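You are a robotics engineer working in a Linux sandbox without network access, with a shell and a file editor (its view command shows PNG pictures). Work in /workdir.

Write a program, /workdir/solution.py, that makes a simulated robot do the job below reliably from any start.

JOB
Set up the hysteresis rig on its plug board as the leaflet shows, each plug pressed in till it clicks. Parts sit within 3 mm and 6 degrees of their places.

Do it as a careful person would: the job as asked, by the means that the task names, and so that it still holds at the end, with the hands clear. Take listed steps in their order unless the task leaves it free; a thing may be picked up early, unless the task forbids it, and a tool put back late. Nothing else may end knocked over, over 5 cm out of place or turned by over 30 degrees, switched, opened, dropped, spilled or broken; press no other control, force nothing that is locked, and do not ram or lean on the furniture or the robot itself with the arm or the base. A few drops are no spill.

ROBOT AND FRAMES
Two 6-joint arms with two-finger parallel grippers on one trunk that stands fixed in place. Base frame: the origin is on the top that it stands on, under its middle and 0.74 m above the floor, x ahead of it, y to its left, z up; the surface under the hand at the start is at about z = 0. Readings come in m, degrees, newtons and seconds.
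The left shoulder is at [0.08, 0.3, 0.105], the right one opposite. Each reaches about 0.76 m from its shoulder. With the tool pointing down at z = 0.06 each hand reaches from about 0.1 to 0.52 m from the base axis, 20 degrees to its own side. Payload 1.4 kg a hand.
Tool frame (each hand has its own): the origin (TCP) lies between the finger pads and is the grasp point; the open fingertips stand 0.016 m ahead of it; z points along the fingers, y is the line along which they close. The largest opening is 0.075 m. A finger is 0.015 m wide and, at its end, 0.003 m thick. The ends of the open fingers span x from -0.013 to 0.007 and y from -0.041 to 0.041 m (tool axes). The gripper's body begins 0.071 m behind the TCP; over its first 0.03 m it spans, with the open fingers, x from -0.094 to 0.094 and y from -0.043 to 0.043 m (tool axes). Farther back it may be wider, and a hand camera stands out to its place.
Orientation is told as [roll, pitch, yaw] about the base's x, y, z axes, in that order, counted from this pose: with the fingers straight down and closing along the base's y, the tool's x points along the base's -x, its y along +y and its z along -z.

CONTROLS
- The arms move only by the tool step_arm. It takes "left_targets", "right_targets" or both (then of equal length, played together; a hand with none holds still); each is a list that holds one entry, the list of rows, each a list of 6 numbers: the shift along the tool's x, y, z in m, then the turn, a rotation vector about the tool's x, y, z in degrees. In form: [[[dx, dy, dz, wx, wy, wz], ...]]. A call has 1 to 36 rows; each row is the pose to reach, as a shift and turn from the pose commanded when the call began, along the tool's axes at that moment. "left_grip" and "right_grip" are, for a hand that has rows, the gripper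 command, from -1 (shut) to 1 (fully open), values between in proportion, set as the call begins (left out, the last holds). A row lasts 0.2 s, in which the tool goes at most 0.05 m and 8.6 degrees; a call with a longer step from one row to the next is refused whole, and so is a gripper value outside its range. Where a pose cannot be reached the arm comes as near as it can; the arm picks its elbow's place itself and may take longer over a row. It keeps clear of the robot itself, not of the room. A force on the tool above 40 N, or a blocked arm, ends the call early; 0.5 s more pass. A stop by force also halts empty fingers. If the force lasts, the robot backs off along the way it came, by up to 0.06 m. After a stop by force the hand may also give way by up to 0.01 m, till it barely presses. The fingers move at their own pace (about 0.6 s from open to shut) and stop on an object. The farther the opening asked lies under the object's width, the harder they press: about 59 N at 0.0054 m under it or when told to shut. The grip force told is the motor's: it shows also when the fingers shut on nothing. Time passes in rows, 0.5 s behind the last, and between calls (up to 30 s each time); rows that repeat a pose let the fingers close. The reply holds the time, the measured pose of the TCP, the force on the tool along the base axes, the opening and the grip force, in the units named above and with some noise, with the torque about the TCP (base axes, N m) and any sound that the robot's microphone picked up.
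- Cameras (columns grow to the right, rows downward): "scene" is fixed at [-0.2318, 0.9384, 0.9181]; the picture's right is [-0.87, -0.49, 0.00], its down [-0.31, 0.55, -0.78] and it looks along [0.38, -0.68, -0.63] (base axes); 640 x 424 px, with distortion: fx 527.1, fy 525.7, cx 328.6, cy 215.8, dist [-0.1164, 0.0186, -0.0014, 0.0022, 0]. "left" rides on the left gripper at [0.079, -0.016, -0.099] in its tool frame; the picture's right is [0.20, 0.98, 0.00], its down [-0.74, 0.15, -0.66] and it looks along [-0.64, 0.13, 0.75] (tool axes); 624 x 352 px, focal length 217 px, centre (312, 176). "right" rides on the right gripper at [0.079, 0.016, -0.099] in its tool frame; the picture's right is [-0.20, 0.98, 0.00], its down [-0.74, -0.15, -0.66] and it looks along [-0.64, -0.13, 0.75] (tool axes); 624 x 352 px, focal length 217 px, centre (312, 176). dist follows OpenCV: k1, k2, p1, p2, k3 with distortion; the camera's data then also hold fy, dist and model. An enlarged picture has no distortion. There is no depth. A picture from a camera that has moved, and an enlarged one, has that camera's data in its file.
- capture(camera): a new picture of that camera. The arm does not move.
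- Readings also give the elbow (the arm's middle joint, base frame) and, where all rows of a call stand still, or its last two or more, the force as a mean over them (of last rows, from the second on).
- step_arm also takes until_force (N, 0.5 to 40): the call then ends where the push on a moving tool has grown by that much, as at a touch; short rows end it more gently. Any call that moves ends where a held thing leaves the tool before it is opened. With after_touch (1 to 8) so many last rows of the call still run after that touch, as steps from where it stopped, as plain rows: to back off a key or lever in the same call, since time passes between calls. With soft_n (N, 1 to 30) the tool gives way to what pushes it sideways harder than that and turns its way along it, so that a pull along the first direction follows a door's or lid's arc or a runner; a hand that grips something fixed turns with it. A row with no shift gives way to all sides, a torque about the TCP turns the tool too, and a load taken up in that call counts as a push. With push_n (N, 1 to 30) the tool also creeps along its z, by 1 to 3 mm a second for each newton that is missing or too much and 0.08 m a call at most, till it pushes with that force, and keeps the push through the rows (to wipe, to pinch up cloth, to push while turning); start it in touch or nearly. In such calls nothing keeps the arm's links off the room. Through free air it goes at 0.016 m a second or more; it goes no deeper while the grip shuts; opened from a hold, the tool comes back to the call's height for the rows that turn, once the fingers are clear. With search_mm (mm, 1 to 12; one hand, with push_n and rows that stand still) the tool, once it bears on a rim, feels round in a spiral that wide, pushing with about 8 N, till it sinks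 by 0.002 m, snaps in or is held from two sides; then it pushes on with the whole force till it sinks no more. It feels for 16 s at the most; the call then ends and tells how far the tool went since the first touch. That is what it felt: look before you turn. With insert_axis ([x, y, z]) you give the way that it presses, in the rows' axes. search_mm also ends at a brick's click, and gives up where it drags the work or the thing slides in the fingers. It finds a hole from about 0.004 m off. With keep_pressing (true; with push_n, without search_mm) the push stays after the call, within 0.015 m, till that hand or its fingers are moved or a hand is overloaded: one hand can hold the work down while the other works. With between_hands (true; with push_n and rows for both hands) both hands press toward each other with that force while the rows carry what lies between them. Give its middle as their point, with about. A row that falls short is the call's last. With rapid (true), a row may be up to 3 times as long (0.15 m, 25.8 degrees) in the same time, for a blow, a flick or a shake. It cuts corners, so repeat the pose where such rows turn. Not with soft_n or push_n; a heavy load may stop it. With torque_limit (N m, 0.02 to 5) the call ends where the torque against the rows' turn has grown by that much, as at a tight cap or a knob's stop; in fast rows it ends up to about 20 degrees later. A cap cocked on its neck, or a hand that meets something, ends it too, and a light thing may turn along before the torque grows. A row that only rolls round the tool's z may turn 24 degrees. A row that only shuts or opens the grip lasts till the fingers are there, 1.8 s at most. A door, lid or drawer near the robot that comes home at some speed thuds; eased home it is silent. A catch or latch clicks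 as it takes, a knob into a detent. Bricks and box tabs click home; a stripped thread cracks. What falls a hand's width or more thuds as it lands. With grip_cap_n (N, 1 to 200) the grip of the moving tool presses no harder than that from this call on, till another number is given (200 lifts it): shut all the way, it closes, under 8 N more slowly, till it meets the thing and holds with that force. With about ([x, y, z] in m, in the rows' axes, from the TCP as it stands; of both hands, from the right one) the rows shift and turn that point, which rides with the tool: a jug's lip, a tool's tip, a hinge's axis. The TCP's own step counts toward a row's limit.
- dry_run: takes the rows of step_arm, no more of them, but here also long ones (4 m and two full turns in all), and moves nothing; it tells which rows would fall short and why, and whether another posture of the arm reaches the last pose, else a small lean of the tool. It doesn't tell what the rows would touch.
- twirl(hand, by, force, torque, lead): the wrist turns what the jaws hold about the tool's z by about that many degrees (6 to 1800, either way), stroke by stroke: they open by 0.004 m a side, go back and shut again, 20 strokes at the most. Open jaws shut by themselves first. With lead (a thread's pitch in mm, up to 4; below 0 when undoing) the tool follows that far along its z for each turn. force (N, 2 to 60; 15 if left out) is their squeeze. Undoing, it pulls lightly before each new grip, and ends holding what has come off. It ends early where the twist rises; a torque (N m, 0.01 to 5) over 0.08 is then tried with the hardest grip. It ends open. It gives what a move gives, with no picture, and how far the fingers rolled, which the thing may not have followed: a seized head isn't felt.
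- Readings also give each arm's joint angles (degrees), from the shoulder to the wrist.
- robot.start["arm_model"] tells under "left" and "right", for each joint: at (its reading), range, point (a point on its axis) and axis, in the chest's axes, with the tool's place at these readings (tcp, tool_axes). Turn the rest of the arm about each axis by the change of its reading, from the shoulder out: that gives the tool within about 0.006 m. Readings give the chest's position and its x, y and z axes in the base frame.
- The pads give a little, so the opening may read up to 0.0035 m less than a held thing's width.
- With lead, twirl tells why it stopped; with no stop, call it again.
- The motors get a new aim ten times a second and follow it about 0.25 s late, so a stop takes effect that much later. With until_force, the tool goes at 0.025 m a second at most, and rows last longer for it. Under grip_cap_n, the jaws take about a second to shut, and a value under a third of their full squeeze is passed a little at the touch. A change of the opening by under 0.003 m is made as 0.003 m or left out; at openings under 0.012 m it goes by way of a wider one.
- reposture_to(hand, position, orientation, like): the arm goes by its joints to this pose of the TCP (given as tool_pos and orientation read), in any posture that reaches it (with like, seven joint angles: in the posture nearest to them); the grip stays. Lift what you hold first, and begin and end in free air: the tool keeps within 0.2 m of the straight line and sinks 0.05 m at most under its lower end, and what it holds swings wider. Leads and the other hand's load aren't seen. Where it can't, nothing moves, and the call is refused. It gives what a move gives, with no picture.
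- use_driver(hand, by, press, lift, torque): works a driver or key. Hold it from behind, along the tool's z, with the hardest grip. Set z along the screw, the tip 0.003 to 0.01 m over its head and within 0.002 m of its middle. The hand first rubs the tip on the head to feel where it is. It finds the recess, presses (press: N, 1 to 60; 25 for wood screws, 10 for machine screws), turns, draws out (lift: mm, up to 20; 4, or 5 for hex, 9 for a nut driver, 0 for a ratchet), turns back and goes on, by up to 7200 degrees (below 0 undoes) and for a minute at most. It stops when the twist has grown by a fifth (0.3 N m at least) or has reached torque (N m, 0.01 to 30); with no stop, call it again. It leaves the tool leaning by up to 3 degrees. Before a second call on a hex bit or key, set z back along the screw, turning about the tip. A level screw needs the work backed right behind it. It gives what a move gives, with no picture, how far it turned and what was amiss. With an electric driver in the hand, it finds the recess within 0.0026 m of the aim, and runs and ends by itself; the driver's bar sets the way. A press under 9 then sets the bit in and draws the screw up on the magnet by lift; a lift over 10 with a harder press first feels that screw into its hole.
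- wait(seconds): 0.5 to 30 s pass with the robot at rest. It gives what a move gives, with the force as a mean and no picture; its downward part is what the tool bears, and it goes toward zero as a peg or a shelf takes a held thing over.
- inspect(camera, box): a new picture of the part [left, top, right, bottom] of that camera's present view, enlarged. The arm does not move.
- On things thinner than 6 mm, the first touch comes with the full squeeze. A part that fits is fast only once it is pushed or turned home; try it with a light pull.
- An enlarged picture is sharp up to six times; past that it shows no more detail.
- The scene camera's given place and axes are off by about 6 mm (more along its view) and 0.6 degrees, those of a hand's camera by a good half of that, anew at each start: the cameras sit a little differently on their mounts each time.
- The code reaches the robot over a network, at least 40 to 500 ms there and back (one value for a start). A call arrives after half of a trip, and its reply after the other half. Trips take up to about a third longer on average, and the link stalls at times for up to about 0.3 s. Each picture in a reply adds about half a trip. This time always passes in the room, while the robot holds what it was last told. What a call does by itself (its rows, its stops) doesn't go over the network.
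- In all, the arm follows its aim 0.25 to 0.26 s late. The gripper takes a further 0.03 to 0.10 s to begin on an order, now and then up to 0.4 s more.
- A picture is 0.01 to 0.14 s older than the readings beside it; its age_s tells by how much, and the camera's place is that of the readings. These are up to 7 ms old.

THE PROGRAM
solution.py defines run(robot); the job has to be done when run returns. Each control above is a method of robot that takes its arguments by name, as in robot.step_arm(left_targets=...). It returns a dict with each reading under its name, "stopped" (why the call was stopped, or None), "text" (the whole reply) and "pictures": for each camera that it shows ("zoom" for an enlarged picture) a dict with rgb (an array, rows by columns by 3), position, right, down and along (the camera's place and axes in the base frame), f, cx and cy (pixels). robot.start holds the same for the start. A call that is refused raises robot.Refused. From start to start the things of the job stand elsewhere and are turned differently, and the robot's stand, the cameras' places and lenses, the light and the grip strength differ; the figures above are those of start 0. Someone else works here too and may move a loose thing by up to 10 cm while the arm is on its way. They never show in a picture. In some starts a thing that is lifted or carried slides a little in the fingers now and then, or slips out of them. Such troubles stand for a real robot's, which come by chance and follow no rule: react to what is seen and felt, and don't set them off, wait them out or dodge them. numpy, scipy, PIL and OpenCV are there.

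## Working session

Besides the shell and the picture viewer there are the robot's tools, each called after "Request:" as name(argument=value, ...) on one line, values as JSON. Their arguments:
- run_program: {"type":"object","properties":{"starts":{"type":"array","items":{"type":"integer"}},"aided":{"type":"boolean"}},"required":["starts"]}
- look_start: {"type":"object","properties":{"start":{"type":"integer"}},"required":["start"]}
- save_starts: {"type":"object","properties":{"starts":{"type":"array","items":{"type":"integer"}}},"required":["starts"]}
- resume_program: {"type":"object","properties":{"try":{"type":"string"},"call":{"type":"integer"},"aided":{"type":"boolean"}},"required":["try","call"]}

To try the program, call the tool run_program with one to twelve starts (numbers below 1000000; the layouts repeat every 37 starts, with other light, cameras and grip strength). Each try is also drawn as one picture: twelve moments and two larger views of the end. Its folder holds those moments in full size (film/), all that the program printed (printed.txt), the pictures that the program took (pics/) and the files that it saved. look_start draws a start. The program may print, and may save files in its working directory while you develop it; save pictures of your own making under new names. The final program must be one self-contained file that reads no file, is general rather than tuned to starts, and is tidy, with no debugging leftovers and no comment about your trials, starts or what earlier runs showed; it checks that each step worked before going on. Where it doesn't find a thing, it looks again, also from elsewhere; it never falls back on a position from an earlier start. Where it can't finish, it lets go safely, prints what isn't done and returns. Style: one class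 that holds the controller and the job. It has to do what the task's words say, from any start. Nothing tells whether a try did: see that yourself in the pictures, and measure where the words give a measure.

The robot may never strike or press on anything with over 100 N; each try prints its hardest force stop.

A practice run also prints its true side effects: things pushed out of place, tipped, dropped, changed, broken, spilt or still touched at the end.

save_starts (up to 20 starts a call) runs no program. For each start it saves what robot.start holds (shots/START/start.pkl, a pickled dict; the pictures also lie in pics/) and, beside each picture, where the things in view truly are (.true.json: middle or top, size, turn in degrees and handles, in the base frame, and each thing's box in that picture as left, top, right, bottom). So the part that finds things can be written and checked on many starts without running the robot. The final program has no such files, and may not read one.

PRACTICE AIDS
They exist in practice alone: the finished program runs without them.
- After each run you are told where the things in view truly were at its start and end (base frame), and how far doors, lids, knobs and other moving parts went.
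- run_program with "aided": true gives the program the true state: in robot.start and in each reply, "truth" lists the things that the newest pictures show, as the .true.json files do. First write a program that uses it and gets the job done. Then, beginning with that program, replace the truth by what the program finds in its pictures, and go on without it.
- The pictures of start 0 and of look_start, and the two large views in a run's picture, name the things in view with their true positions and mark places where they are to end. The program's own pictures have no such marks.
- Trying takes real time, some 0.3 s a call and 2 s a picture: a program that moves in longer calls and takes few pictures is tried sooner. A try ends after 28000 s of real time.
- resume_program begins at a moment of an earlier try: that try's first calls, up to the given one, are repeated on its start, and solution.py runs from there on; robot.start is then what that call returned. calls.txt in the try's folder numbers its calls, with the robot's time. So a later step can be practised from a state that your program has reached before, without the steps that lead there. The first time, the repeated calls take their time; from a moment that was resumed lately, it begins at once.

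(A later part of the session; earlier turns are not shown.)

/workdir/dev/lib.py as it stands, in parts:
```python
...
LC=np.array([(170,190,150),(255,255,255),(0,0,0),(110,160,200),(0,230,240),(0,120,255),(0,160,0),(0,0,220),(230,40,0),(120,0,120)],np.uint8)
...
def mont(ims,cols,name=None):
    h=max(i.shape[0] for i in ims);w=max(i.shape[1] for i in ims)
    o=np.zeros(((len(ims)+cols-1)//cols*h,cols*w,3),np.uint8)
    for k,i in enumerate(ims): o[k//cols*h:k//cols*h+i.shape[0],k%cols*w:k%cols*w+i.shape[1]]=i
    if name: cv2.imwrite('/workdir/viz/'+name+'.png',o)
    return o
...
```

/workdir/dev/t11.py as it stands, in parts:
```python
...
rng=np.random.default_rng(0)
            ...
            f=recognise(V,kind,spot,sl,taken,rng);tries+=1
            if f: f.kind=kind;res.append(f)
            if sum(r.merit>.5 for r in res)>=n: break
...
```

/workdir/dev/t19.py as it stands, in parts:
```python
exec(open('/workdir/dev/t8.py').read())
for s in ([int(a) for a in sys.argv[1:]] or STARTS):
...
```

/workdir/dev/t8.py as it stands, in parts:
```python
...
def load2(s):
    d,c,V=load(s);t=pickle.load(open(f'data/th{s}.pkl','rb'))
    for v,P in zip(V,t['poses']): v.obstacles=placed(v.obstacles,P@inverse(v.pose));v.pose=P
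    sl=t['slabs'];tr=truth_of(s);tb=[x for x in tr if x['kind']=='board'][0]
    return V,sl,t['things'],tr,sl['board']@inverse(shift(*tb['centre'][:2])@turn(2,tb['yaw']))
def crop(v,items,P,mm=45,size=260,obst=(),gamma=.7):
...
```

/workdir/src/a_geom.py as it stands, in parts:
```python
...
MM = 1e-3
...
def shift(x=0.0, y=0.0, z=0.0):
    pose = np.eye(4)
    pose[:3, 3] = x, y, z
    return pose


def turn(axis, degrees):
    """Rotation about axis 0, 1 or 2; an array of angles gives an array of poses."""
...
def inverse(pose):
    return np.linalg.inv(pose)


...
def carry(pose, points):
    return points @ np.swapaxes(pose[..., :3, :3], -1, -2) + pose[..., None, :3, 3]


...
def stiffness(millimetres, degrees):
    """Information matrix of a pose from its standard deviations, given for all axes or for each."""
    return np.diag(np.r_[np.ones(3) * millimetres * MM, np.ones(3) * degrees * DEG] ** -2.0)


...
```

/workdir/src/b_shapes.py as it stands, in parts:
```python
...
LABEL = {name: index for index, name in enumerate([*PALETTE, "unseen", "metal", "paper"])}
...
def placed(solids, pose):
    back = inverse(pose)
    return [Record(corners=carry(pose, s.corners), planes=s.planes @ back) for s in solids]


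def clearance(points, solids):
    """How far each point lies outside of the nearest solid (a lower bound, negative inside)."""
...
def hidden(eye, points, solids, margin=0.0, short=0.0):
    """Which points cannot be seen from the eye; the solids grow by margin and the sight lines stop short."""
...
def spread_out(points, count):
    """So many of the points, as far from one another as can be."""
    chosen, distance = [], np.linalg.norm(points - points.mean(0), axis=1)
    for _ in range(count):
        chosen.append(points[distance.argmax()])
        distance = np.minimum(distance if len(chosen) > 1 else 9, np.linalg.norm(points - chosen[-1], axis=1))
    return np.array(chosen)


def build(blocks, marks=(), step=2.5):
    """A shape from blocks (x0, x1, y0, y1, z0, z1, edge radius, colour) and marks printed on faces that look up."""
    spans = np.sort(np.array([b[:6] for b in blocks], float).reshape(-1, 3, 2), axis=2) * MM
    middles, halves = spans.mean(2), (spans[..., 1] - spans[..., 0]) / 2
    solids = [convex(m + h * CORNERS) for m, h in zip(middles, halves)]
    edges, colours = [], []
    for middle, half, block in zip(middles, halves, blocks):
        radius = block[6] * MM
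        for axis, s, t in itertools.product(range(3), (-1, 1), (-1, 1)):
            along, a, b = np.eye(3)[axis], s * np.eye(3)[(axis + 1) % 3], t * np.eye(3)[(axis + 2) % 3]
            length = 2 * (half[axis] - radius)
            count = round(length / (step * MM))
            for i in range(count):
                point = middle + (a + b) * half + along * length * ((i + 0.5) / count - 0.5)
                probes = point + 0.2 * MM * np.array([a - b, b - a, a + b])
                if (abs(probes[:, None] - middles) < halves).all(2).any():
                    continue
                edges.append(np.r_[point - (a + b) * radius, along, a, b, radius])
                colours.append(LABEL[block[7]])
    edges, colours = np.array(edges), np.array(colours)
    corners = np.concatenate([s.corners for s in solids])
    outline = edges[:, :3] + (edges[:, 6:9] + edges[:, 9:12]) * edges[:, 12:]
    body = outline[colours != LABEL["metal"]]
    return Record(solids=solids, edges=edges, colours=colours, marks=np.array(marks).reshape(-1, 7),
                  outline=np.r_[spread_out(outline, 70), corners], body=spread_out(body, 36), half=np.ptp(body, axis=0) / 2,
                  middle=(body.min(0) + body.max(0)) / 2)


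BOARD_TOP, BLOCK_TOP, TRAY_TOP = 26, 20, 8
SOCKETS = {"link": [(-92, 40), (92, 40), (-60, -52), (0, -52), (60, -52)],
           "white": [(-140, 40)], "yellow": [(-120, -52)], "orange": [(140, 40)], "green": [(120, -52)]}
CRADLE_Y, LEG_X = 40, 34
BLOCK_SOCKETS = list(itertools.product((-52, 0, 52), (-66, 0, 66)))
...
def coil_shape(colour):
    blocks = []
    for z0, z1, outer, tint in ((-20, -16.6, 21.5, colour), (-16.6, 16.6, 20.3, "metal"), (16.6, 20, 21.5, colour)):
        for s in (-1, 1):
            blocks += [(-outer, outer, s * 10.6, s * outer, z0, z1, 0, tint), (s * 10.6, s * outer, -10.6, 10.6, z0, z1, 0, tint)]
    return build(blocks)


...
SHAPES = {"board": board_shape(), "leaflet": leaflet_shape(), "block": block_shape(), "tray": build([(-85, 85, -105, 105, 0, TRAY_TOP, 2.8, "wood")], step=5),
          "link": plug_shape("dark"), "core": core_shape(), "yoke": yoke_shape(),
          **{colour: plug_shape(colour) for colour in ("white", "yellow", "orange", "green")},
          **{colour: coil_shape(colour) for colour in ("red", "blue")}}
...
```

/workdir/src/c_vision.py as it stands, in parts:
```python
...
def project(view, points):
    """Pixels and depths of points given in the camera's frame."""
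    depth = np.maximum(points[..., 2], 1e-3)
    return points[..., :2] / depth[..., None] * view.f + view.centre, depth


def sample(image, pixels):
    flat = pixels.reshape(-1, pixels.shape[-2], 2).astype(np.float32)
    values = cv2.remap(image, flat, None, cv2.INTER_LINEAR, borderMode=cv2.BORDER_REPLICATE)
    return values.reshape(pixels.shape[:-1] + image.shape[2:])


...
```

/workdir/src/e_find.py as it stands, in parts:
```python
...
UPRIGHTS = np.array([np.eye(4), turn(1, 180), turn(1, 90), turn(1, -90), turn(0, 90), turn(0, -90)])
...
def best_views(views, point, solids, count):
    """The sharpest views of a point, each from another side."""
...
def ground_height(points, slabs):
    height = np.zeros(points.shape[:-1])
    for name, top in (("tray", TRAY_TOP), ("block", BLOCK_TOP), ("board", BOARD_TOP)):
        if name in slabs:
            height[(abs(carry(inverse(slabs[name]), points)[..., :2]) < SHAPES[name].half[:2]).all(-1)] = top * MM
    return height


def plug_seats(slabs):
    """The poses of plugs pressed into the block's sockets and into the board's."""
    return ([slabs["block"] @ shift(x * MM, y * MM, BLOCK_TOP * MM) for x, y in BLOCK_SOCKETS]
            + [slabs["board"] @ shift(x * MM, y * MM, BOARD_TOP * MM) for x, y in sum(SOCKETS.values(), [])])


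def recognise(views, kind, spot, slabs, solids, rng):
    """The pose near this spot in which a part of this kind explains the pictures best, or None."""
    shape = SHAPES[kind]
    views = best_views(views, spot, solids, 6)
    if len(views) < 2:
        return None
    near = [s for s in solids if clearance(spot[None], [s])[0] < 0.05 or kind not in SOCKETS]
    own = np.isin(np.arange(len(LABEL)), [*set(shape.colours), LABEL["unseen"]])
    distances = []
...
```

```bash
cd /workdir; export OMP_NUM_THREADS=1; python3 - <<'E'
p='src/e_find.py';s=open(p).read()
a=s.index('def recognise(')
s=s[:a]+'''def unsteadiness(shape, pose, solids):
    """By how many millimetres a loose part in this pose would float, cut into something or overhang its support."""
    points = carry(pose, shape.skin)
    gaps = np.minimum(clearance(points, solids), points[:, 2])
    touching = points[gaps < max(gaps.min(), 0) + 2.5 * MM] - carry(pose, shape.middle[None])
    overhanging = -(touching @ turn(2, np.arange(0, 360, 15))[:, :3, 0].T).max(0).min()
    return (max(abs(gaps.min()) - 1.5 * MM, 0) + max(overhanging - 2 * MM, 0)) / MM


def lookalikes(kind, pose):
    """Other poses in which the part fills much the same space."""
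    middle = SHAPES[kind].middle
    turns = [turn(0, 180)] + [turn(0, 90), turn(0, -90)] * (kind in SOCKETS)
    if kind == "core":
        turns += [turn(1, 90), turn(1, -90)]
    return [pose @ shift(*middle) @ change @ shift(*-middle) for change in turns]


def recognise(views, kind, spot, slabs, solids, rng):
    """The pose near this spot in which a part of this kind explains the pictures best, or None."""
    shape = SHAPES[kind]
    views = best_views(views, spot, solids, 6)
    if len(views) < 2:
        return None
    near = [s for s in solids if clearance(spot[None], [s])[0] < 0.05 or kind not in SOCKETS]
    own = np.isin(np.arange(len(LABEL)), [shape.colours[0], LABEL["unseen"]])
    distances = []
    for view in views:
        size = 2 * round(0.002 * view.f / np.linalg.norm(view.pose[:3, 3] - spot)) + 1
        inside = cv2.morphologyEx(own[view.labels].astype(np.uint8), cv2.MORPH_CLOSE, np.ones((size, size), np.uint8))
        distances.append(np.pad(cv2.distanceTransform(1 - inside, cv2.DIST_L2, 3)[1:-1, 1:-1], 1))
    body = shape.body if kind not in COILS else spread_out(shape.skin[shape.skin[:, 2] > 0.019], 24)

    def overhang(poses):
        """How far the part would stick out of its colour in the pictures: 0 is not at all, 1 wholly."""
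        points, costs = carry(poses, body).reshape(-1, 3), []
        for view, distance in zip(views, distances):
            pixels, depth = project(view, carry(inverse(view.pose), points))
            cost = np.minimum(sample(distance, pixels.reshape(len(poses), -1, 2)).ravel() * depth / view.f / (5 * MM), 1)
            out = np.flatnonzero(cost > 0.1)
            cost[out[hidden(view.pose[:3, 3], points[out], near)]] = 0.1
            costs.append(cost.reshape(len(poses), -1).mean(1))
        return np.mean(np.sort(costs, axis=0)[:max(2, len(views) - 1)], axis=0)

    def scattered(poses, millimetres, yaw, tilt):
        """The poses shaken by about so much, and set down on the ground."""
        change = turn(2, rng.normal(0, yaw, len(poses)))
        for axis in (0, 1):
            change = change @ turn(axis, rng.normal(0, tilt, len(poses)) * (rng.random(len(poses)) < 0.5))
        middles = carry(poses, shape.middle[None])[:, 0]
        poses = change @ poses
        poses[:, :3, 3] += middles + rng.normal(0, millimetres * MM, middles.shape) - carry(poses, shape.middle[None])[:, 0]
        points = carry(poses, shape.outline)
        poses[:, 2, 3] += (ground_height(points, slabs) - points[..., 2]).max(1)
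        return poses

    def distinct(poses, count):
        kept, outlines = [], []
        for pose in poses[np.argsort(overhang(poses))[:400]]:
            outline = carry(pose, shape.outline)
            if len(kept) < count and all(np.linalg.norm(outline[::4, None] - other, axis=2).min(1).max() > 9 * MM for other in outlines):
                kept.append(pose)
                outlines.append(outline)
        return np.array(kept)

    def tried(pose, seated=False):
        found = fit(views, shape, pose, stiffness(0.4, 0.7) if seated else stiffness(3, 6), (4, 2.5, 1.5, 1), solids, stiffness(0.5, 0.3))
        misfit = 0 if seated else min(unsteadiness(shape, found.pose, solids) / 25, 0.3)
        found.kind, found.seated, found.merit = kind, seated, found.score - overhang(found.pose[None])[0] - misfit
        found.evidence = (found.merit - 0.15) * found.count ** 0.5
        return found

    trials = [tried(seat, True) for seat in plug_seats(slabs) if kind in SOCKETS and np.linalg.norm(seat[:2, 3] - spot[:2]) < 0.02]
    if not trials or trials[0].merit < 0.55:
        starts = shift(*spot) @ turn(2, rng.uniform(0, 360, 2400)) @ UPRIGHTS[rng.integers(0, 6, 2400)] @ shift(*-shape.middle)
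        spread = 4 if kind in SOCKETS else 11
        poses = distinct(np.r_[scattered(starts[:1400], spread, 0, 4), scattered(starts[1400:], spread, 0, 30)], 12)
        for size, count in ((1, 8), (0.5, 5)):
            poses = distinct(np.r_[poses, scattered(np.repeat(poses, 60, 0), size * spread * 0.6, size * 12, size * 12)], count)
        loose = max((tried(pose) for pose in poses), key=lambda trial: trial.evidence)
        trials += [loose] + [tried(pose) for pose in [loose.pose] + lookalikes(kind, loose.pose) if loose.merit > 0]
    return max(trials, key=lambda trial: trial.evidence)
'''
open(p,'w').write(s)
p='src/b_shapes.py';s=open(p).read()
s=s.replace('outline=np.r_[spread_out(outline, 70), corners],','skin=outline, outline=np.r_[spread_out(outline, 70), corners],')
s=s.replace('CRADLE_Y, LEG_X = 40, 34','COILS = {"red": -34, "blue": 34}\nCRADLE_Y = 40')
open(p,'w').write(s)
E
sed -i 's/if f: f.kind=kind;res.append(f)/if f: res.append(f)/' dev/t11.py
(python3 dev/t11.py 0 1 2 3 4 > /tmp/a.txt &  python3 dev/t11.py 9 10 13 15 18 > /tmp/b.txt; wait); cat /tmp/a.txt /tmp/b.txt
```

```text
0 0.9 9.3 19 rej core:-0.27 yoke:0.02 link:0.40
   red:0.51 blue:0.59 core:0.78 yoke:0.68 orange:0.56 yellow:0.69 green:0.58 white:0.64 link:0.54 link:0.47 link:0.47 link:0.43 BAD[-30, 621, -12] 5/0 link:0.41
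1 0.8 10.9 21 rej core:-0.15 yoke:-0.24 orange:0.16 link:0.14
   red:0.54 blue:0.62 core:0.68 yoke:0.65 orange:0.21 BAD[9, 540, 18] 178/90 yellow:0.62 green:0.61 white:0.68 link:0.46 BAD[17, -2, -2] 90/90 link:0.45 link:0.36 link:0.19 link:0.17 BAD[4, -13, 0] 84/90
2 0.9 12.1 26 rej core:0.07 yoke:-0.19 white:0.19 link:0.30
   red:0.58 blue:0.62 core:0.81 yoke:0.68 orange:0.75 yellow:0.73 green:0.64 white:0.25 BAD[282, 324, 9] 88/90 link:0.68 link:0.47 link:0.46 link:0.39 link:0.37 BAD[34, 497, 16] 178/90
3 0.9 10.5 20 rej core:0.08 yoke:-0.27 link:0.22
   red:0.58 blue:0.62 core:0.71 yoke:0.69 orange:0.63 yellow:0.69 green:0.52 white:0.52 link:0.52 link:0.52 link:0.43 link:0.34 link:0.29
4 0.9 18.5 31 rej core:0.07 yoke:0.07 orange:0.25 yellow:0.12 white:0.19 link:0.29
   red:0.62 blue:0.64 core:0.73 yoke:0.64 orange:0.42 BAD[-73, 480, -5] 55/56 yellow:0.19 BAD[51, -238, 4] 98/90 green:0.61 white:0.36 link:0.54 link:0.46 link:0.46 link:0.43 link:0.34
9 0.9 15.6 33 rej blue:0.17 core:-0.21 yoke:-0.02 orange:0.19 white:0.18 link:0.23
   red:0.53 blue:0.38 core:0.38 BAD[8, -3, 10] 91/0 yoke:0.69 orange:0.25 BAD[182, 390, 7] 75/56 yellow:0.55 green:0.51 white:0.22 BAD[273, 445, 8] 7/90 link:0.61 link:0.47 link:0.43 BAD[167, -26, -6] 70/0 link:0.40 link:0.31
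10 0.9 9.5 20 rej yoke:0.13 link:0.16
   red:0.56 blue:0.58 core:0.76 yoke:0.66 orange:0.78 yellow:0.71 green:0.31 BAD[1, 13, -1] 91/62 white:0.55 link:0.44 link:0.43 link:0.37 link:0.34 BAD[-43, 509, -9] 11/0 link:0.18 BAD[-1, -8, 0] 87/90
13 0.9 12.5 25 rej core:-0.21 yoke:0.26 yellow:0.18 link:0.23
   red:0.61 blue:0.63 core:0.80 yoke:0.26 BAD[237, -64, -10] 91/6 orange:0.74 yellow:0.26 BAD[-43, -117, 18] 143/90 green:0.62 white:0.60 link:0.50 link:0.44 link:0.35 link:0.32 BAD[1, 9, 9] 166/55 link:0.27
15 0.9 13.4 25 rej core:-0.00 yoke:0.02 orange:0.22 yellow:0.16 link:0.20
   red:0.52 blue:0.57 core:0.70 yoke:0.62 orange:0.45 yellow:0.24 BAD[-90, -90, 13] 31/90 green:0.26 BAD[0, 10, 9] 172/55 white:0.63 link:0.57 link:0.52 link:0.48 link:0.38 BAD[-15, 447, -11] 7/0 link:0.33
18 0.9 10.0 18 rej yoke:-0.01 link:0.31
   red:0.62 blue:0.59 core:0.68 yoke:0.71 orange:0.80 yellow:0.65 green:0.28 BAD[-1, 9, 7] 170/50 white:0.68 link:0.56 link:0.44 link:0.39 link:0.38 link:0.33 BAD[11, -4, 3] 51/90
```

```bash
cd /workdir; export OMP_NUM_THREADS=1; cat > dev/v7.py <<'E'
exec(open('/workdir/dev/t8.py').read())
rows=[];rng=np.random.default_rng(0)
for a in sys.argv[1:]:
    s,kind=a.split(':')[:2];s=int(s);nth=int((a+':0').split(':')[2])
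    V,sl,things,tr,G=load2(s)
    solids=sum((placed(SHAPES[n].solids,sl[n]) for n in sl),[])
    for q in [t for t in tr if t['kind']==kind and (kind!='link' or t['tilt']>3)][nth:nth+1]:
        P=carry(G,np.array([q['centre']]))[0]
        vs=best_views(V,P,solids,6)
        f=recognise(V,kind,P,sl,solids,rng);print(a,q['centre'],q['tilt'],len(vs),round(f.score,2),round(f.merit,2),f.count,unsteadiness(SHAPES[kind],f.pose,solids).round(1))
        its=[(SHAPES[kind],f.pose)];mm=40 if kind in SOCKETS else 70
        ims=[crop(v,its,P,mm=mm,size=200,obst=solids) for v in vs];ims+=[np.zeros((200,200,3),'u1')]*(6-len(ims))
        for v in vs[:2]:
            w=Record(**vars(v));w.image=np.r_[LC,LC][v.labels][...,::-1];ims.append(crop(w,its,P,mm=mm,size=200,gamma=1))
        cv2.putText(ims[0],a,(3,15),0,.6,(0,0,255),2)
        rows+=ims
mont(rows,8,'f')
E
python3 dev/v7.py 1:orange 2:white 4:yellow 15:yellow 18:green 1:link:1
```

```text
Traceback (most recent call last):
  File "/workdir/dev/v7.py", line 10, in <module>
    f=recognise(V,kind,P,sl,solids,rng);print(a,q['centre'],q['tilt'],len(vs),round(f.score,2),round(f.merit,2),f.count,unsteadiness(SHAPES[kind],f.pose,solids).round(1))
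                                                                                                                        ^^^^^^^^^^^^^^^^^^^^^^^^^^^^^^^^^^^^^^^^^^^^^^
AttributeError: 'float' object has no attribute 'round'
```

View /workdir/viz/f.png

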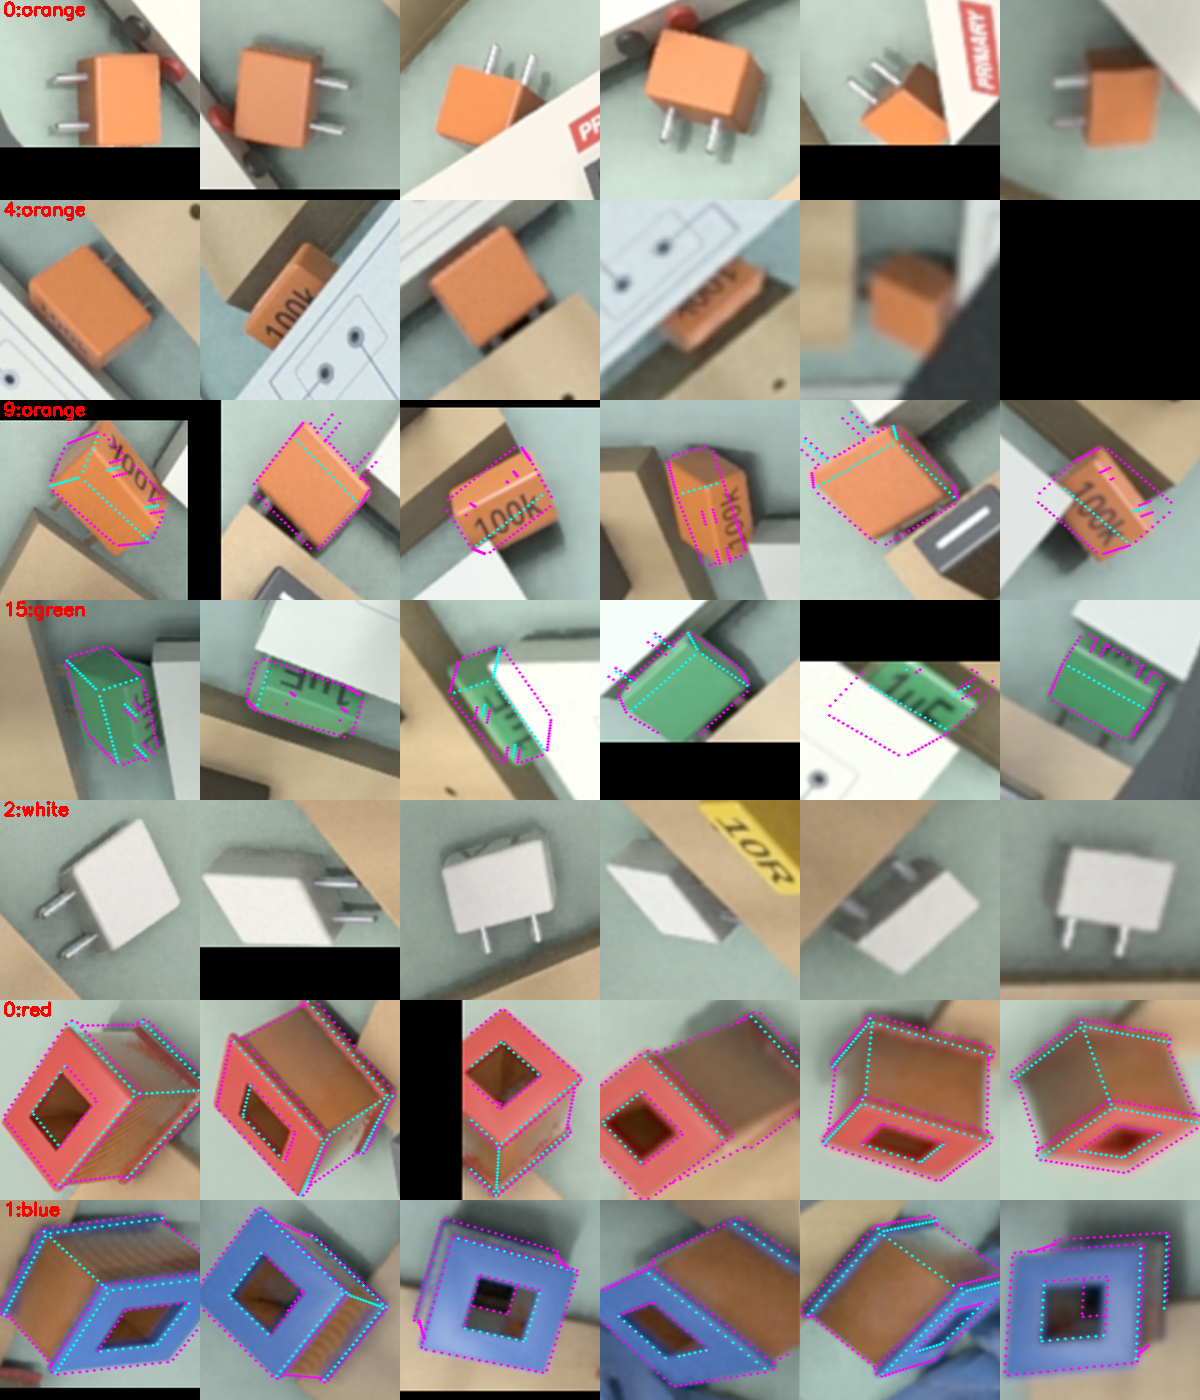

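```bash
cd /workdir; export OMP_NUM_THREADS=1; sed -i 's/unsteadiness(SHAPES\[kind\],f.pose,solids).round(1)/round(unsteadiness(SHAPES[kind],f.pose,solids),1)/' dev/v7.py; python3 dev/v7.py 1:orange 2:white 4:yellow 15:yellow 18:green 1:link:1
```

```text
1:orange [0.352, -0.284, 0.009] 90 6 0.28 0.21 426.0 0.0
2:white [0.292, -0.353, 0.009] 90 6 0.24 0.09 512.2 0.6
4:yellow [0.202, -0.271, 0.009] 90 6 0.25 0.12 500.4000000000001 0.0
15:yellow [0.313, -0.42, 0.009] 90 6 0.23 0.08 545.8000000000001 0.0
18:green [0.4, -0.138, 0.015] 50 6 0.49 0.4 374.59999999999997 0.0
1:link:1 [0.502, -0.325, 0.009] 90 6 0.67 0.51 592.8 0.3
```

View /workdir/viz/f.png

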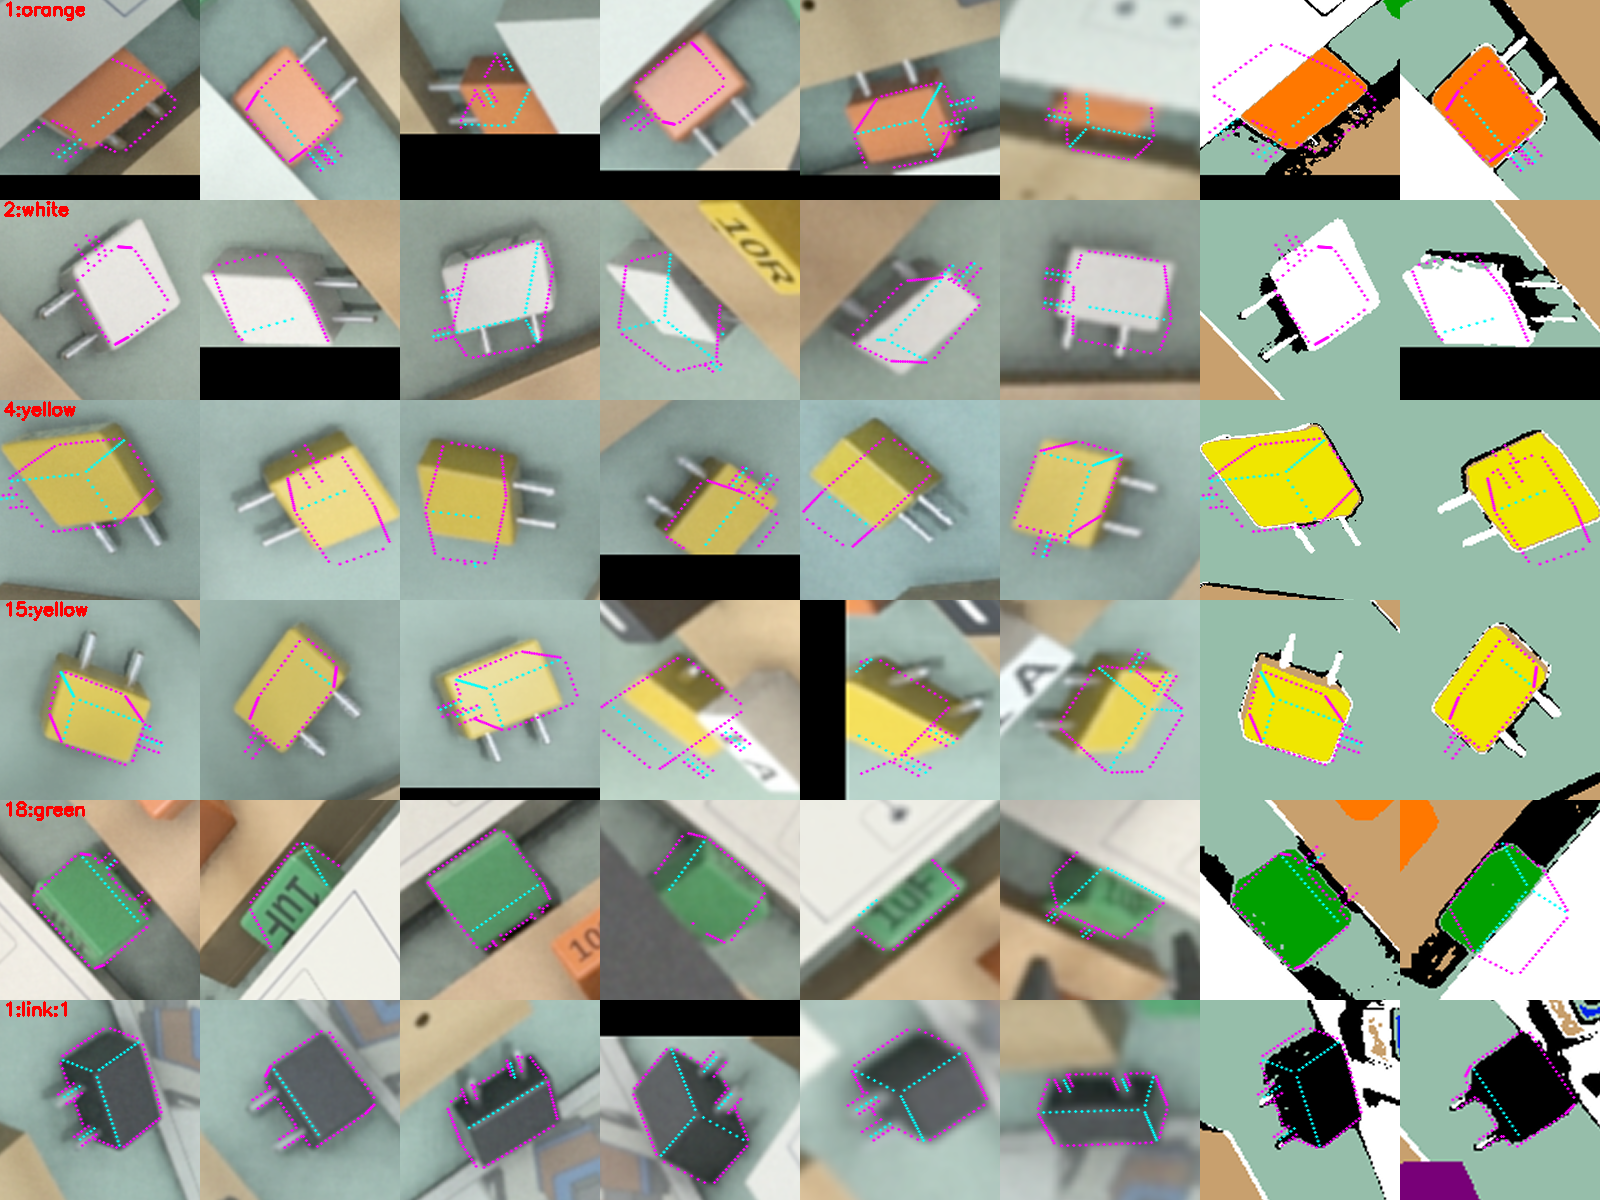

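```bash
cd /workdir; export OMP_NUM_THREADS=1; cat > dev/t20.py <<'E'
exec(open('/workdir/dev/t8.py').read())
src=open('src/e_find.py').read().replace("        loose = max(","        print(overhang(poses),poses[:,2,:3].round(2).tolist(),[(round(t.score,2),round(t.merit,2)) for t in map(tried,poses)]);globals().update(L=locals())\n        loose = max(")
exec(src);rng=np.random.default_rng(0)
V,sl,things,tr,G=load2(4);solids=sum((placed(SHAPES[n].solids,sl[n]) for n in sl),[])
q=[t for t in tr if t['kind']=='yellow'][0];P=carry(G,np.array([q['centre']]))[0];print(q)
recognise(V,'yellow',P,sl,solids,rng)
sh=SHAPES['yellow'];print(sh.middle,sh.half)
T=np.array([shift(P[0]+dx,P[1]+dy,.009)@turn(2,y)@turn(1,90)@shift(*-sh.middle) for y in range(0,360,10) for dx in np.arange(-.01,.011,.002) for dy in np.arange(-.01,.011,.002)])
o=L['overhang'](T);print(np.sort(o)[:10]);t=L['tried'](T[o.argmin()]);print(t.score,t.merit,t.pose)
E
python3 dev/t20.py
```

```text
{'name': 'yellow resistor plug', 'centre': [0.202, -0.271, 0.009], 'size': [0.018, 0.036, 0.042], 'yaw': -162.0, 'tilt': 90, 'foot_top_z': [0.0, 0.018], 'kind': 'yellow'}
[0.12 0.13 0.14 0.14 0.15] [[-0.14, -0.99, 0.01], [0.0, 1.0, 0.0], [-0.12, 0.99, -0.04], [-0.0, -0.99, -0.11], [-0.07, -0.94, -0.32]] [(np.float64(0.22), np.float64(0.09)), (np.float64(0.22), np.float64(0.09)), (np.float64(0.14), np.float64(-0.08)), (np.float64(0.18), np.float64(0.02)), (np.float64(0.18), np.float64(0.02))]
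[0.   0.   0.01] [0.01 0.02 0.01]
[0.2  0.2  0.21 0.21 0.21 0.21 0.21 0.21 0.21 0.22]
0.5853959548644718 0.3975803352429914 [[-0.02 -0.29  0.96  0.16]
 [-0.02  0.96  0.29 -0.28]
 [-1.   -0.01 -0.03  0.01]
 [ 0.    0.    0.    1.  ]]
```

```bash
cd /workdir; export OMP_NUM_THREADS=1; cat >> dev/t20.py <<'E'
print(carry(t.pose,sh.middle[None])*1000,P*1000,L['overhang'](t.pose[None]))
vs=L['views'];ims=[]
for v,dist in zip(vs,L['distances']):
    im=crop(v,[(sh,t.pose)],P,mm=40,size=250);ims.append(im)
for v,dist in zip(vs,L['distances']):
    w=Record(**vars(v));w.image=np.dstack([np.clip(dist*10,0,255).astype('u1')]*3);ims.append(crop(w,[(sh,t.pose)],P,mm=40,size=250,gamma=1))
mont(ims,6,'f')
E
python3 dev/t20.py | tail -1
```

```text
[[ 176.91 -277.27    8.08]] [ 185.99 -275.43    9.  ] [0.19]
```

View /workdir/viz/f.png

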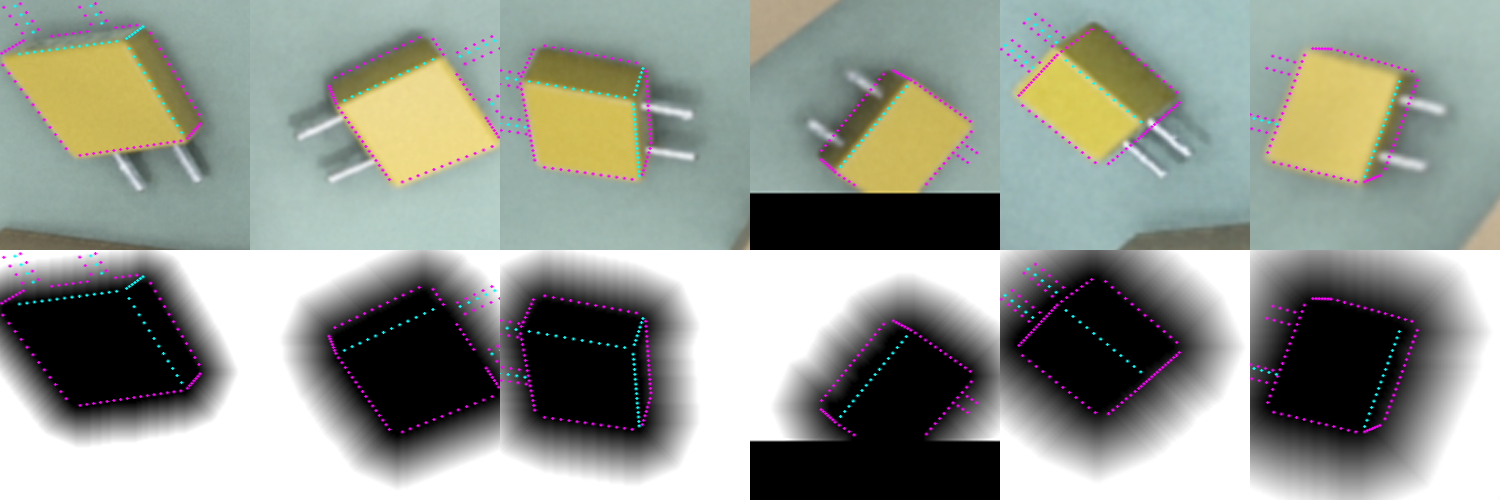

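```bash
cd /workdir; export OMP_NUM_THREADS=1; cat >> dev/t20.py <<'E'
print((sh.body*1000).round().astype(int).tolist())
for v,dist in zip(vs,L['distances']):
    px,d=project(v,carry(inverse(v.pose)@t.pose,sh.body));print((sample(dist,px[None])[0]*d/v.f*1000).round(0).astype(int))
E
python3 dev/t20.py | tail -7
```

```text
[[-6, -18, 0], [6, 18, 28], [-9, 15, 0], [9, -15, 28], [9, 1, 0], [-9, -1, 28], [-9, -18, 19], [9, 18, 9], [-9, 18, 19], [9, -18, 9], [-9, -1, 0], [9, 1, 28], [-2, -18, 28], [2, 18, 0], [9, -11, 0], [-9, 11, 28], [9, 11, 0], [-9, -11, 28], [-9, -18, 9], [9, 18, 19], [-9, 18, 9], [9, -18, 19], [2, -18, 0], [-2, 18, 28], [-9, -9, 0], [-9, 7, 0], [9, -7, 28], [9, 9, 28], [-9, -18, 25], [-9, 18, 25], [9, -18, 2], [9, 18, 2], [9, -5, 0], [-9, 5, 28], [4, -18, 28], [-4, 18, 0]]
[2 2 0 0 4 0 1 1 0 0 0 0 0 2 4 0 4 0 1 2 0 0 2 1 0 0 0 0 1 0 1 2 4 0 0 1]
[2 0 1 2 1 0 0 0 0 3 1 0 2 0 2 0 0 0 0 0 0 3 2 0 0 0 0 0 0 0 2 0 0 0 2 1]
[1 1 1 3 0 0 1 2 0 0 1 4 1 2 0 0 0 0 1 2 0 0 0 0 1 1 4 2 0 0 0 2 0 0 2 2]
[1 4 0 5 0 0 0 0 0 0 1 4 2 0 0 0 0 0 0 0 0 0 0 2 1 0 5 6 0 0 0 0 0 0 4 0]
[0 3 0 2 0 2 1 2 0 0 0 3 2 0 0 2 0 2 1 2 0 0 0 3 0 0 3 3 1 0 0 1 0 2 3 0]
[1 5 1 4 0 0 0 2 0 0 1 3 2 2 0 0 0 0 1 2 0 0 0 3 1 1 4 4 1 0 0 2 0 0 3 2]
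```

```bash
cd /workdir; export OMP_NUM_THREADS=1; cat >> dev/t20.py <<'E'
ims=[]
for v,dist in list(zip(vs,L['distances']))[:3]:
    px,d=project(v,carry(inverse(v.pose)@t.pose,sh.body));c=px.mean(0).astype(int)
    im=np.r_[LC,LC][v.labels].copy();im[dist==0]//=2
    im=cv2.resize(im,None,fx=3,fy=3,interpolation=0)
    for p in px: cv2.circle(im,tuple((p*3).astype(int)),3,(255,0,255),-1)
    ims.append(im[max(0,c[1]*3-250):c[1]*3+250,max(0,c[0]*3-250):c[0]*3+250]);print(v.f,d.mean(),dist.dtype,dist.flags['C_CONTIGUOUS'],[round(float(dist[int(p[1]),int(p[0])]),1) for p in px[:12]],sample(dist,px[None])[0,:12])
mont(ims,3,'f')
E
python3 dev/t20.py | tail -3
```

```text
433.1 0.20861078360388738 float32 True [5.1, 2.9, 1.0, 0.0, 8.6, 0.0, 2.3, 2.7, 0.0, 0.0, 1.0, 0.0] [4.69 3.22 0.36 0.   8.18 0.   1.87 3.05 0.   0.   0.3  0.  ]
433.1 0.2848375335189253 float32 True [3.3, 0.0, 1.0, 3.3, 0.0, 0.0, 0.0, 0.0, 0.0, 4.1, 0.0, 0.0] [2.44 0.   1.07 2.91 0.9  0.   0.   0.   0.   3.89 0.93 0.  ]
433.1 0.2912840093950553 float32 True [1.0, 2.3, 2.9, 3.8, 0.0, 0.0, 1.0, 3.8, 0.0, 0.0, 1.9, 4.8] [0.85 2.19 2.15 4.57 0.   0.   1.03 3.25 0.   0.   1.49 5.31]
```

View /workdir/viz/f.png

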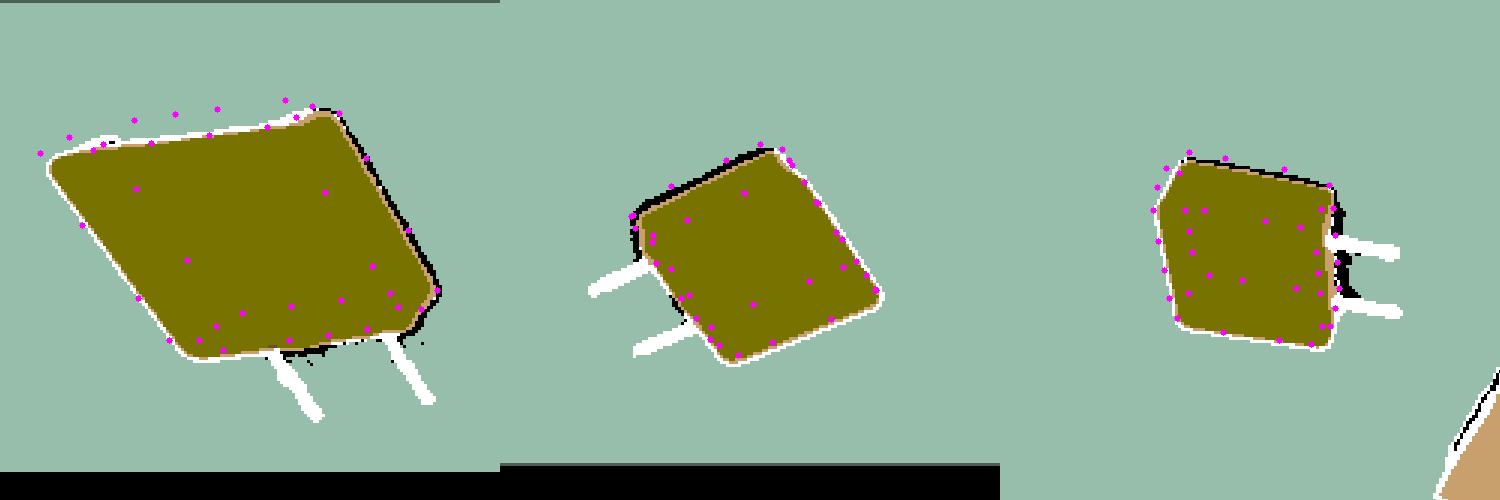

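```bash
cd /workdir; export OMP_NUM_THREADS=1; python3 - <<'E'
p='src/b_shapes.py';s=open(p).read()
s=s.replace('''    """So many of the points, as far from one another as can be."""
    chosen, distance = [], np.linalg.norm(points - points.mean(0), axis=1)
    for _ in range(count):
        chosen.append(points[distance.argmax()])
        distance = np.minimum(distance if len(chosen) > 1 else 9, np.linalg.norm(points - chosen[-1], axis=1))
    return np.array(chosen)''','''    """The indices of so many of the points, as far from one another as can be."""
    chosen, distance = [], np.full(len(points), 9.0)
    for _ in range(count):
        chosen.append(distance.argmax())
        distance = np.minimum(distance, np.linalg.norm(points - points[chosen[-1]], axis=1))
    return np.array(chosen)''')
a=s.index("    corners = np.concatenate([s.corners for s in solids])");b=s.index("BOARD_TOP, BLOCK_TOP")
s=s[:a]+'''    outward = edges[:, 6:9] + edges[:, 9:12]
    skin = edges[:, :3] + outward * edges[:, 12:]
    plain = colours == colours[0]
    probes = np.flatnonzero(plain & (skin[:, 2] > probed_above * MM))
    probes = probes[spread_out(skin[probes], 36)]
    return Record(solids=solids, edges=edges, colours=colours, marks=np.array(marks).reshape(-1, 7), skin=skin,
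                  outline=np.concatenate([skin[spread_out(skin, 70)]] + [s.corners for s in solids]),
                  inner=skin[probes] - outward[probes] * 1.5 * MM, outer=skin[probes] + outward[probes] * 3.5 * MM,
                  half=np.ptp(skin[plain], axis=0) / 2, middle=(skin[plain].min(0) + skin[plain].max(0)) / 2)


'''+s[b:]
s=s.replace("def build(blocks, marks=(), step=2.5):","def build(blocks, marks=(), step=2.5, probed_above=-99):")
s=s.replace('''z0, z1, 0, tint)]
    return build(blocks)''','''z0, z1, 0, tint)]
    return build(blocks, probed_above=19)''')
open(p,'w').write(s)
p='src/e_find.py';s=open(p).read()
a=s.index("    body = shape.body if kind");b=s.index("    def scattered(")
s=s[:a]+'''
    def mismatch(poses):
        """How badly the part would match the patch of its colour in the pictures: about 0 at best."""
        inner, outer, costs = carry(poses, shape.inner), carry(poses, shape.outer), []
        for view, distance in zip(views, distances):
            beyond = []
            for points in (inner, outer):
                pixels, depth = project(view, carry(inverse(view.pose), points))
                beyond.append(np.clip((sample(distance, pixels) - 1) * depth / view.f / (3 * MM), 0, 1))
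            out = beyond[0] > 0.25
            beyond[0][out] = np.where(hidden(view.pose[:3, 3], inner[out], near), 0.25, beyond[0][out])
            costs.append(beyond[0].mean(1) + 0.6 * np.maximum(0.55 - beyond[1].mean(1), -0.05))
        return np.mean(np.sort(costs, axis=0)[:max(2, len(views) - 1)], axis=0)

'''+s[b:]
s=s.replace("overhang(poses)","mismatch(poses)").replace("overhang(found","mismatch(found")
open(p,'w').write(s)
E
(python3 dev/t11.py 0 1 2 3 4 > /tmp/a.txt &  python3 dev/t11.py 9 10 13 15 18 > /tmp/b.txt; wait); cat /tmp/a.txt /tmp/b.txt
```

```text
0 0.9 10.2 19 rej core:-0.08 yoke:-0.39 link:0.46
   red:0.55 blue:0.59 core:0.78 yoke:0.70 orange:0.68 yellow:0.75 green:0.62 white:0.62 link:0.75 link:0.66 link:0.56 link:0.48 link:0.47
1 0.9 12.4 21 rej core:-0.07 yoke:-0.08 orange:0.05 link:0.01
   red:0.61 blue:0.58 core:0.76 yoke:0.60 orange:0.35 BAD[0, 10, 13] 139/90 yellow:0.72 green:0.67 white:0.68 link:0.57 link:0.57 link:0.50 link:0.38 link:0.33
2 0.9 11.3 22 rej core:0.14 yoke:-0.07 link:0.14
   red:0.59 blue:0.66 core:0.84 yoke:0.65 orange:0.79 yellow:0.80 green:0.66 white:0.55 link:0.77 link:0.57 link:0.46 link:0.45 link:0.19 BAD[-124, 498, 9] 73/90
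3 0.9 10.6 20 rej core:0.13 yoke:-0.04 link:0.22
   red:0.59 blue:0.58 core:0.73 yoke:0.66 orange:0.80 yellow:0.78 green:0.59 white:0.58 link:0.74 link:0.69 link:0.50 link:0.38 link:0.29
4 0.9 11.7 20 rej core:-0.03 yoke:-0.34 link:0.34
   red:0.62 blue:0.57 core:0.79 yoke:0.64 orange:0.72 yellow:0.70 green:0.69 white:0.51 link:0.58 link:0.53 link:0.45 link:0.44 link:0.42
9 0.9 12.8 22 rej blue:0.14 core:0.04 yoke:-0.04 link:0.32
   red:0.54 blue:0.27 core:0.69 yoke:0.63 orange:0.82 yellow:0.72 green:0.64 white:0.53 link:0.70 link:0.64 link:0.53 link:0.42 link:0.37
10 0.9 10.6 20 rej yoke:0.20 link:0.10
   red:0.60 blue:0.63 core:0.78 yoke:0.68 orange:0.83 yellow:0.77 green:0.65 white:0.61 link:0.75 link:0.65 link:0.46 link:0.34 link:0.11 BAD[-45, 519, -2] 105/0
13 0.9 10.9 22 rej core:-0.07 yoke:0.15 link:0.17
   red:0.64 blue:0.60 core:0.84 yoke:0.28 BAD[2, -2, 1] 89/6 orange:0.77 yellow:0.72 green:0.73 white:0.62 link:0.58 link:0.58 link:0.48 link:0.43 link:0.22 BAD[-1, 0, 7] 100/55
15 1.0 11.0 19 rej core:-0.13 yoke:-0.06 link:0.27
   red:0.56 blue:0.62 core:0.78 yoke:0.62 orange:0.73 yellow:0.59 green:0.80 white:0.71 link:0.67 link:0.64 link:0.57 link:0.51 link:0.42
18 1.2 10.7 18 rej yoke:-0.08 link:0.36
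   red:0.56 blue:0.61 core:0.69 yoke:0.67 orange:0.80 yellow:0.70 green:0.68 white:0.61 link:0.72 link:0.59 link:0.52 link:0.46 link:0.41
```

```bash
cd /workdir; export OMP_NUM_THREADS=1; cat > dev/v7.py <<'E'
exec(open('/workdir/dev/t8.py').read())
rows=[];rng=np.random.default_rng(0)
for a in sys.argv[1:]:
    s,kind=a.split(':')[:2];s=int(s)
    V,sl,things,tr,G=load2(s)
    solids=sum((placed(SHAPES[n].solids,sl[n]) for n in sl),[])
    own=[t for t in things if t.kind==kind]
    def worst(q):
        P=carry(G,np.array([q['centre']]))[0]
        return max([t.merit for t in own if np.linalg.norm(carry(t.pose,SHAPES[kind].middle[None])[0]-P)<.02]+[-1])
    q=min([t for t in tr if t['kind']==kind],key=worst)
    P=carry(G,np.array([q['centre']]))[0]
    solids+=sum((placed(SHAPES[t.kind].solids,t.pose) for t in things if t.kind!=kind),[])
    vs=best_views(V,P,solids,6)
    f=recognise(V,kind,P,sl,solids,rng);print(a,q['centre'],q['tilt'],round(worst(q),2),len(vs),round(f.score,2),round(f.merit,2),round(f.count),round(unsteadiness(SHAPES[kind],f.pose,solids),1))
    its=[(SHAPES[kind],f.pose)];mm=40 if kind in SOCKETS else 70
    ims=[crop(v,its,P,mm=mm,size=200,obst=solids) for v in vs];ims+=[np.zeros((200,200,3),'u1')]*(6-len(ims))
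    for v in vs[:2]:
        w=Record(**vars(v));w.image=np.r_[LC,LC][v.labels][...,::-1];ims.append(crop(w,its,P,mm=mm,size=200,gamma=1))
    cv2.putText(ims[0],a,(3,15),0,.6,(0,0,255),2)
    rows+=ims
mont(rows,8,'f')
E
python3 dev/v7.py 1:orange 2:link 9:blue 10:link 13:yoke 13:link 3:link
```

```text
1:orange [0.352, -0.284, 0.009] 90 0.35 6 0.68 0.64 387 0.0
2:link [0.309, -0.237, 0.027] 0 -1 6 0.63 0.46 413 7.8
9:blue [0.37, 0.541, 0.026] 17 0.27 6 0.61 0.44 622 0.0
10:link [0.289, -0.238, 0.027] 0 -1 6 0.61 0.46 484 8.1
13:yoke [0.192, 0.232, 0.019] 6 0.28 6 0.72 0.68 863 0.0
13:link [0.282, -0.237, 0.013] 55 0.22 6 0.38 0.26 446 0.0
3:link [0.355, -0.34, 0.027] 0 0.29 6 0.59 0.29 463 8.0
```

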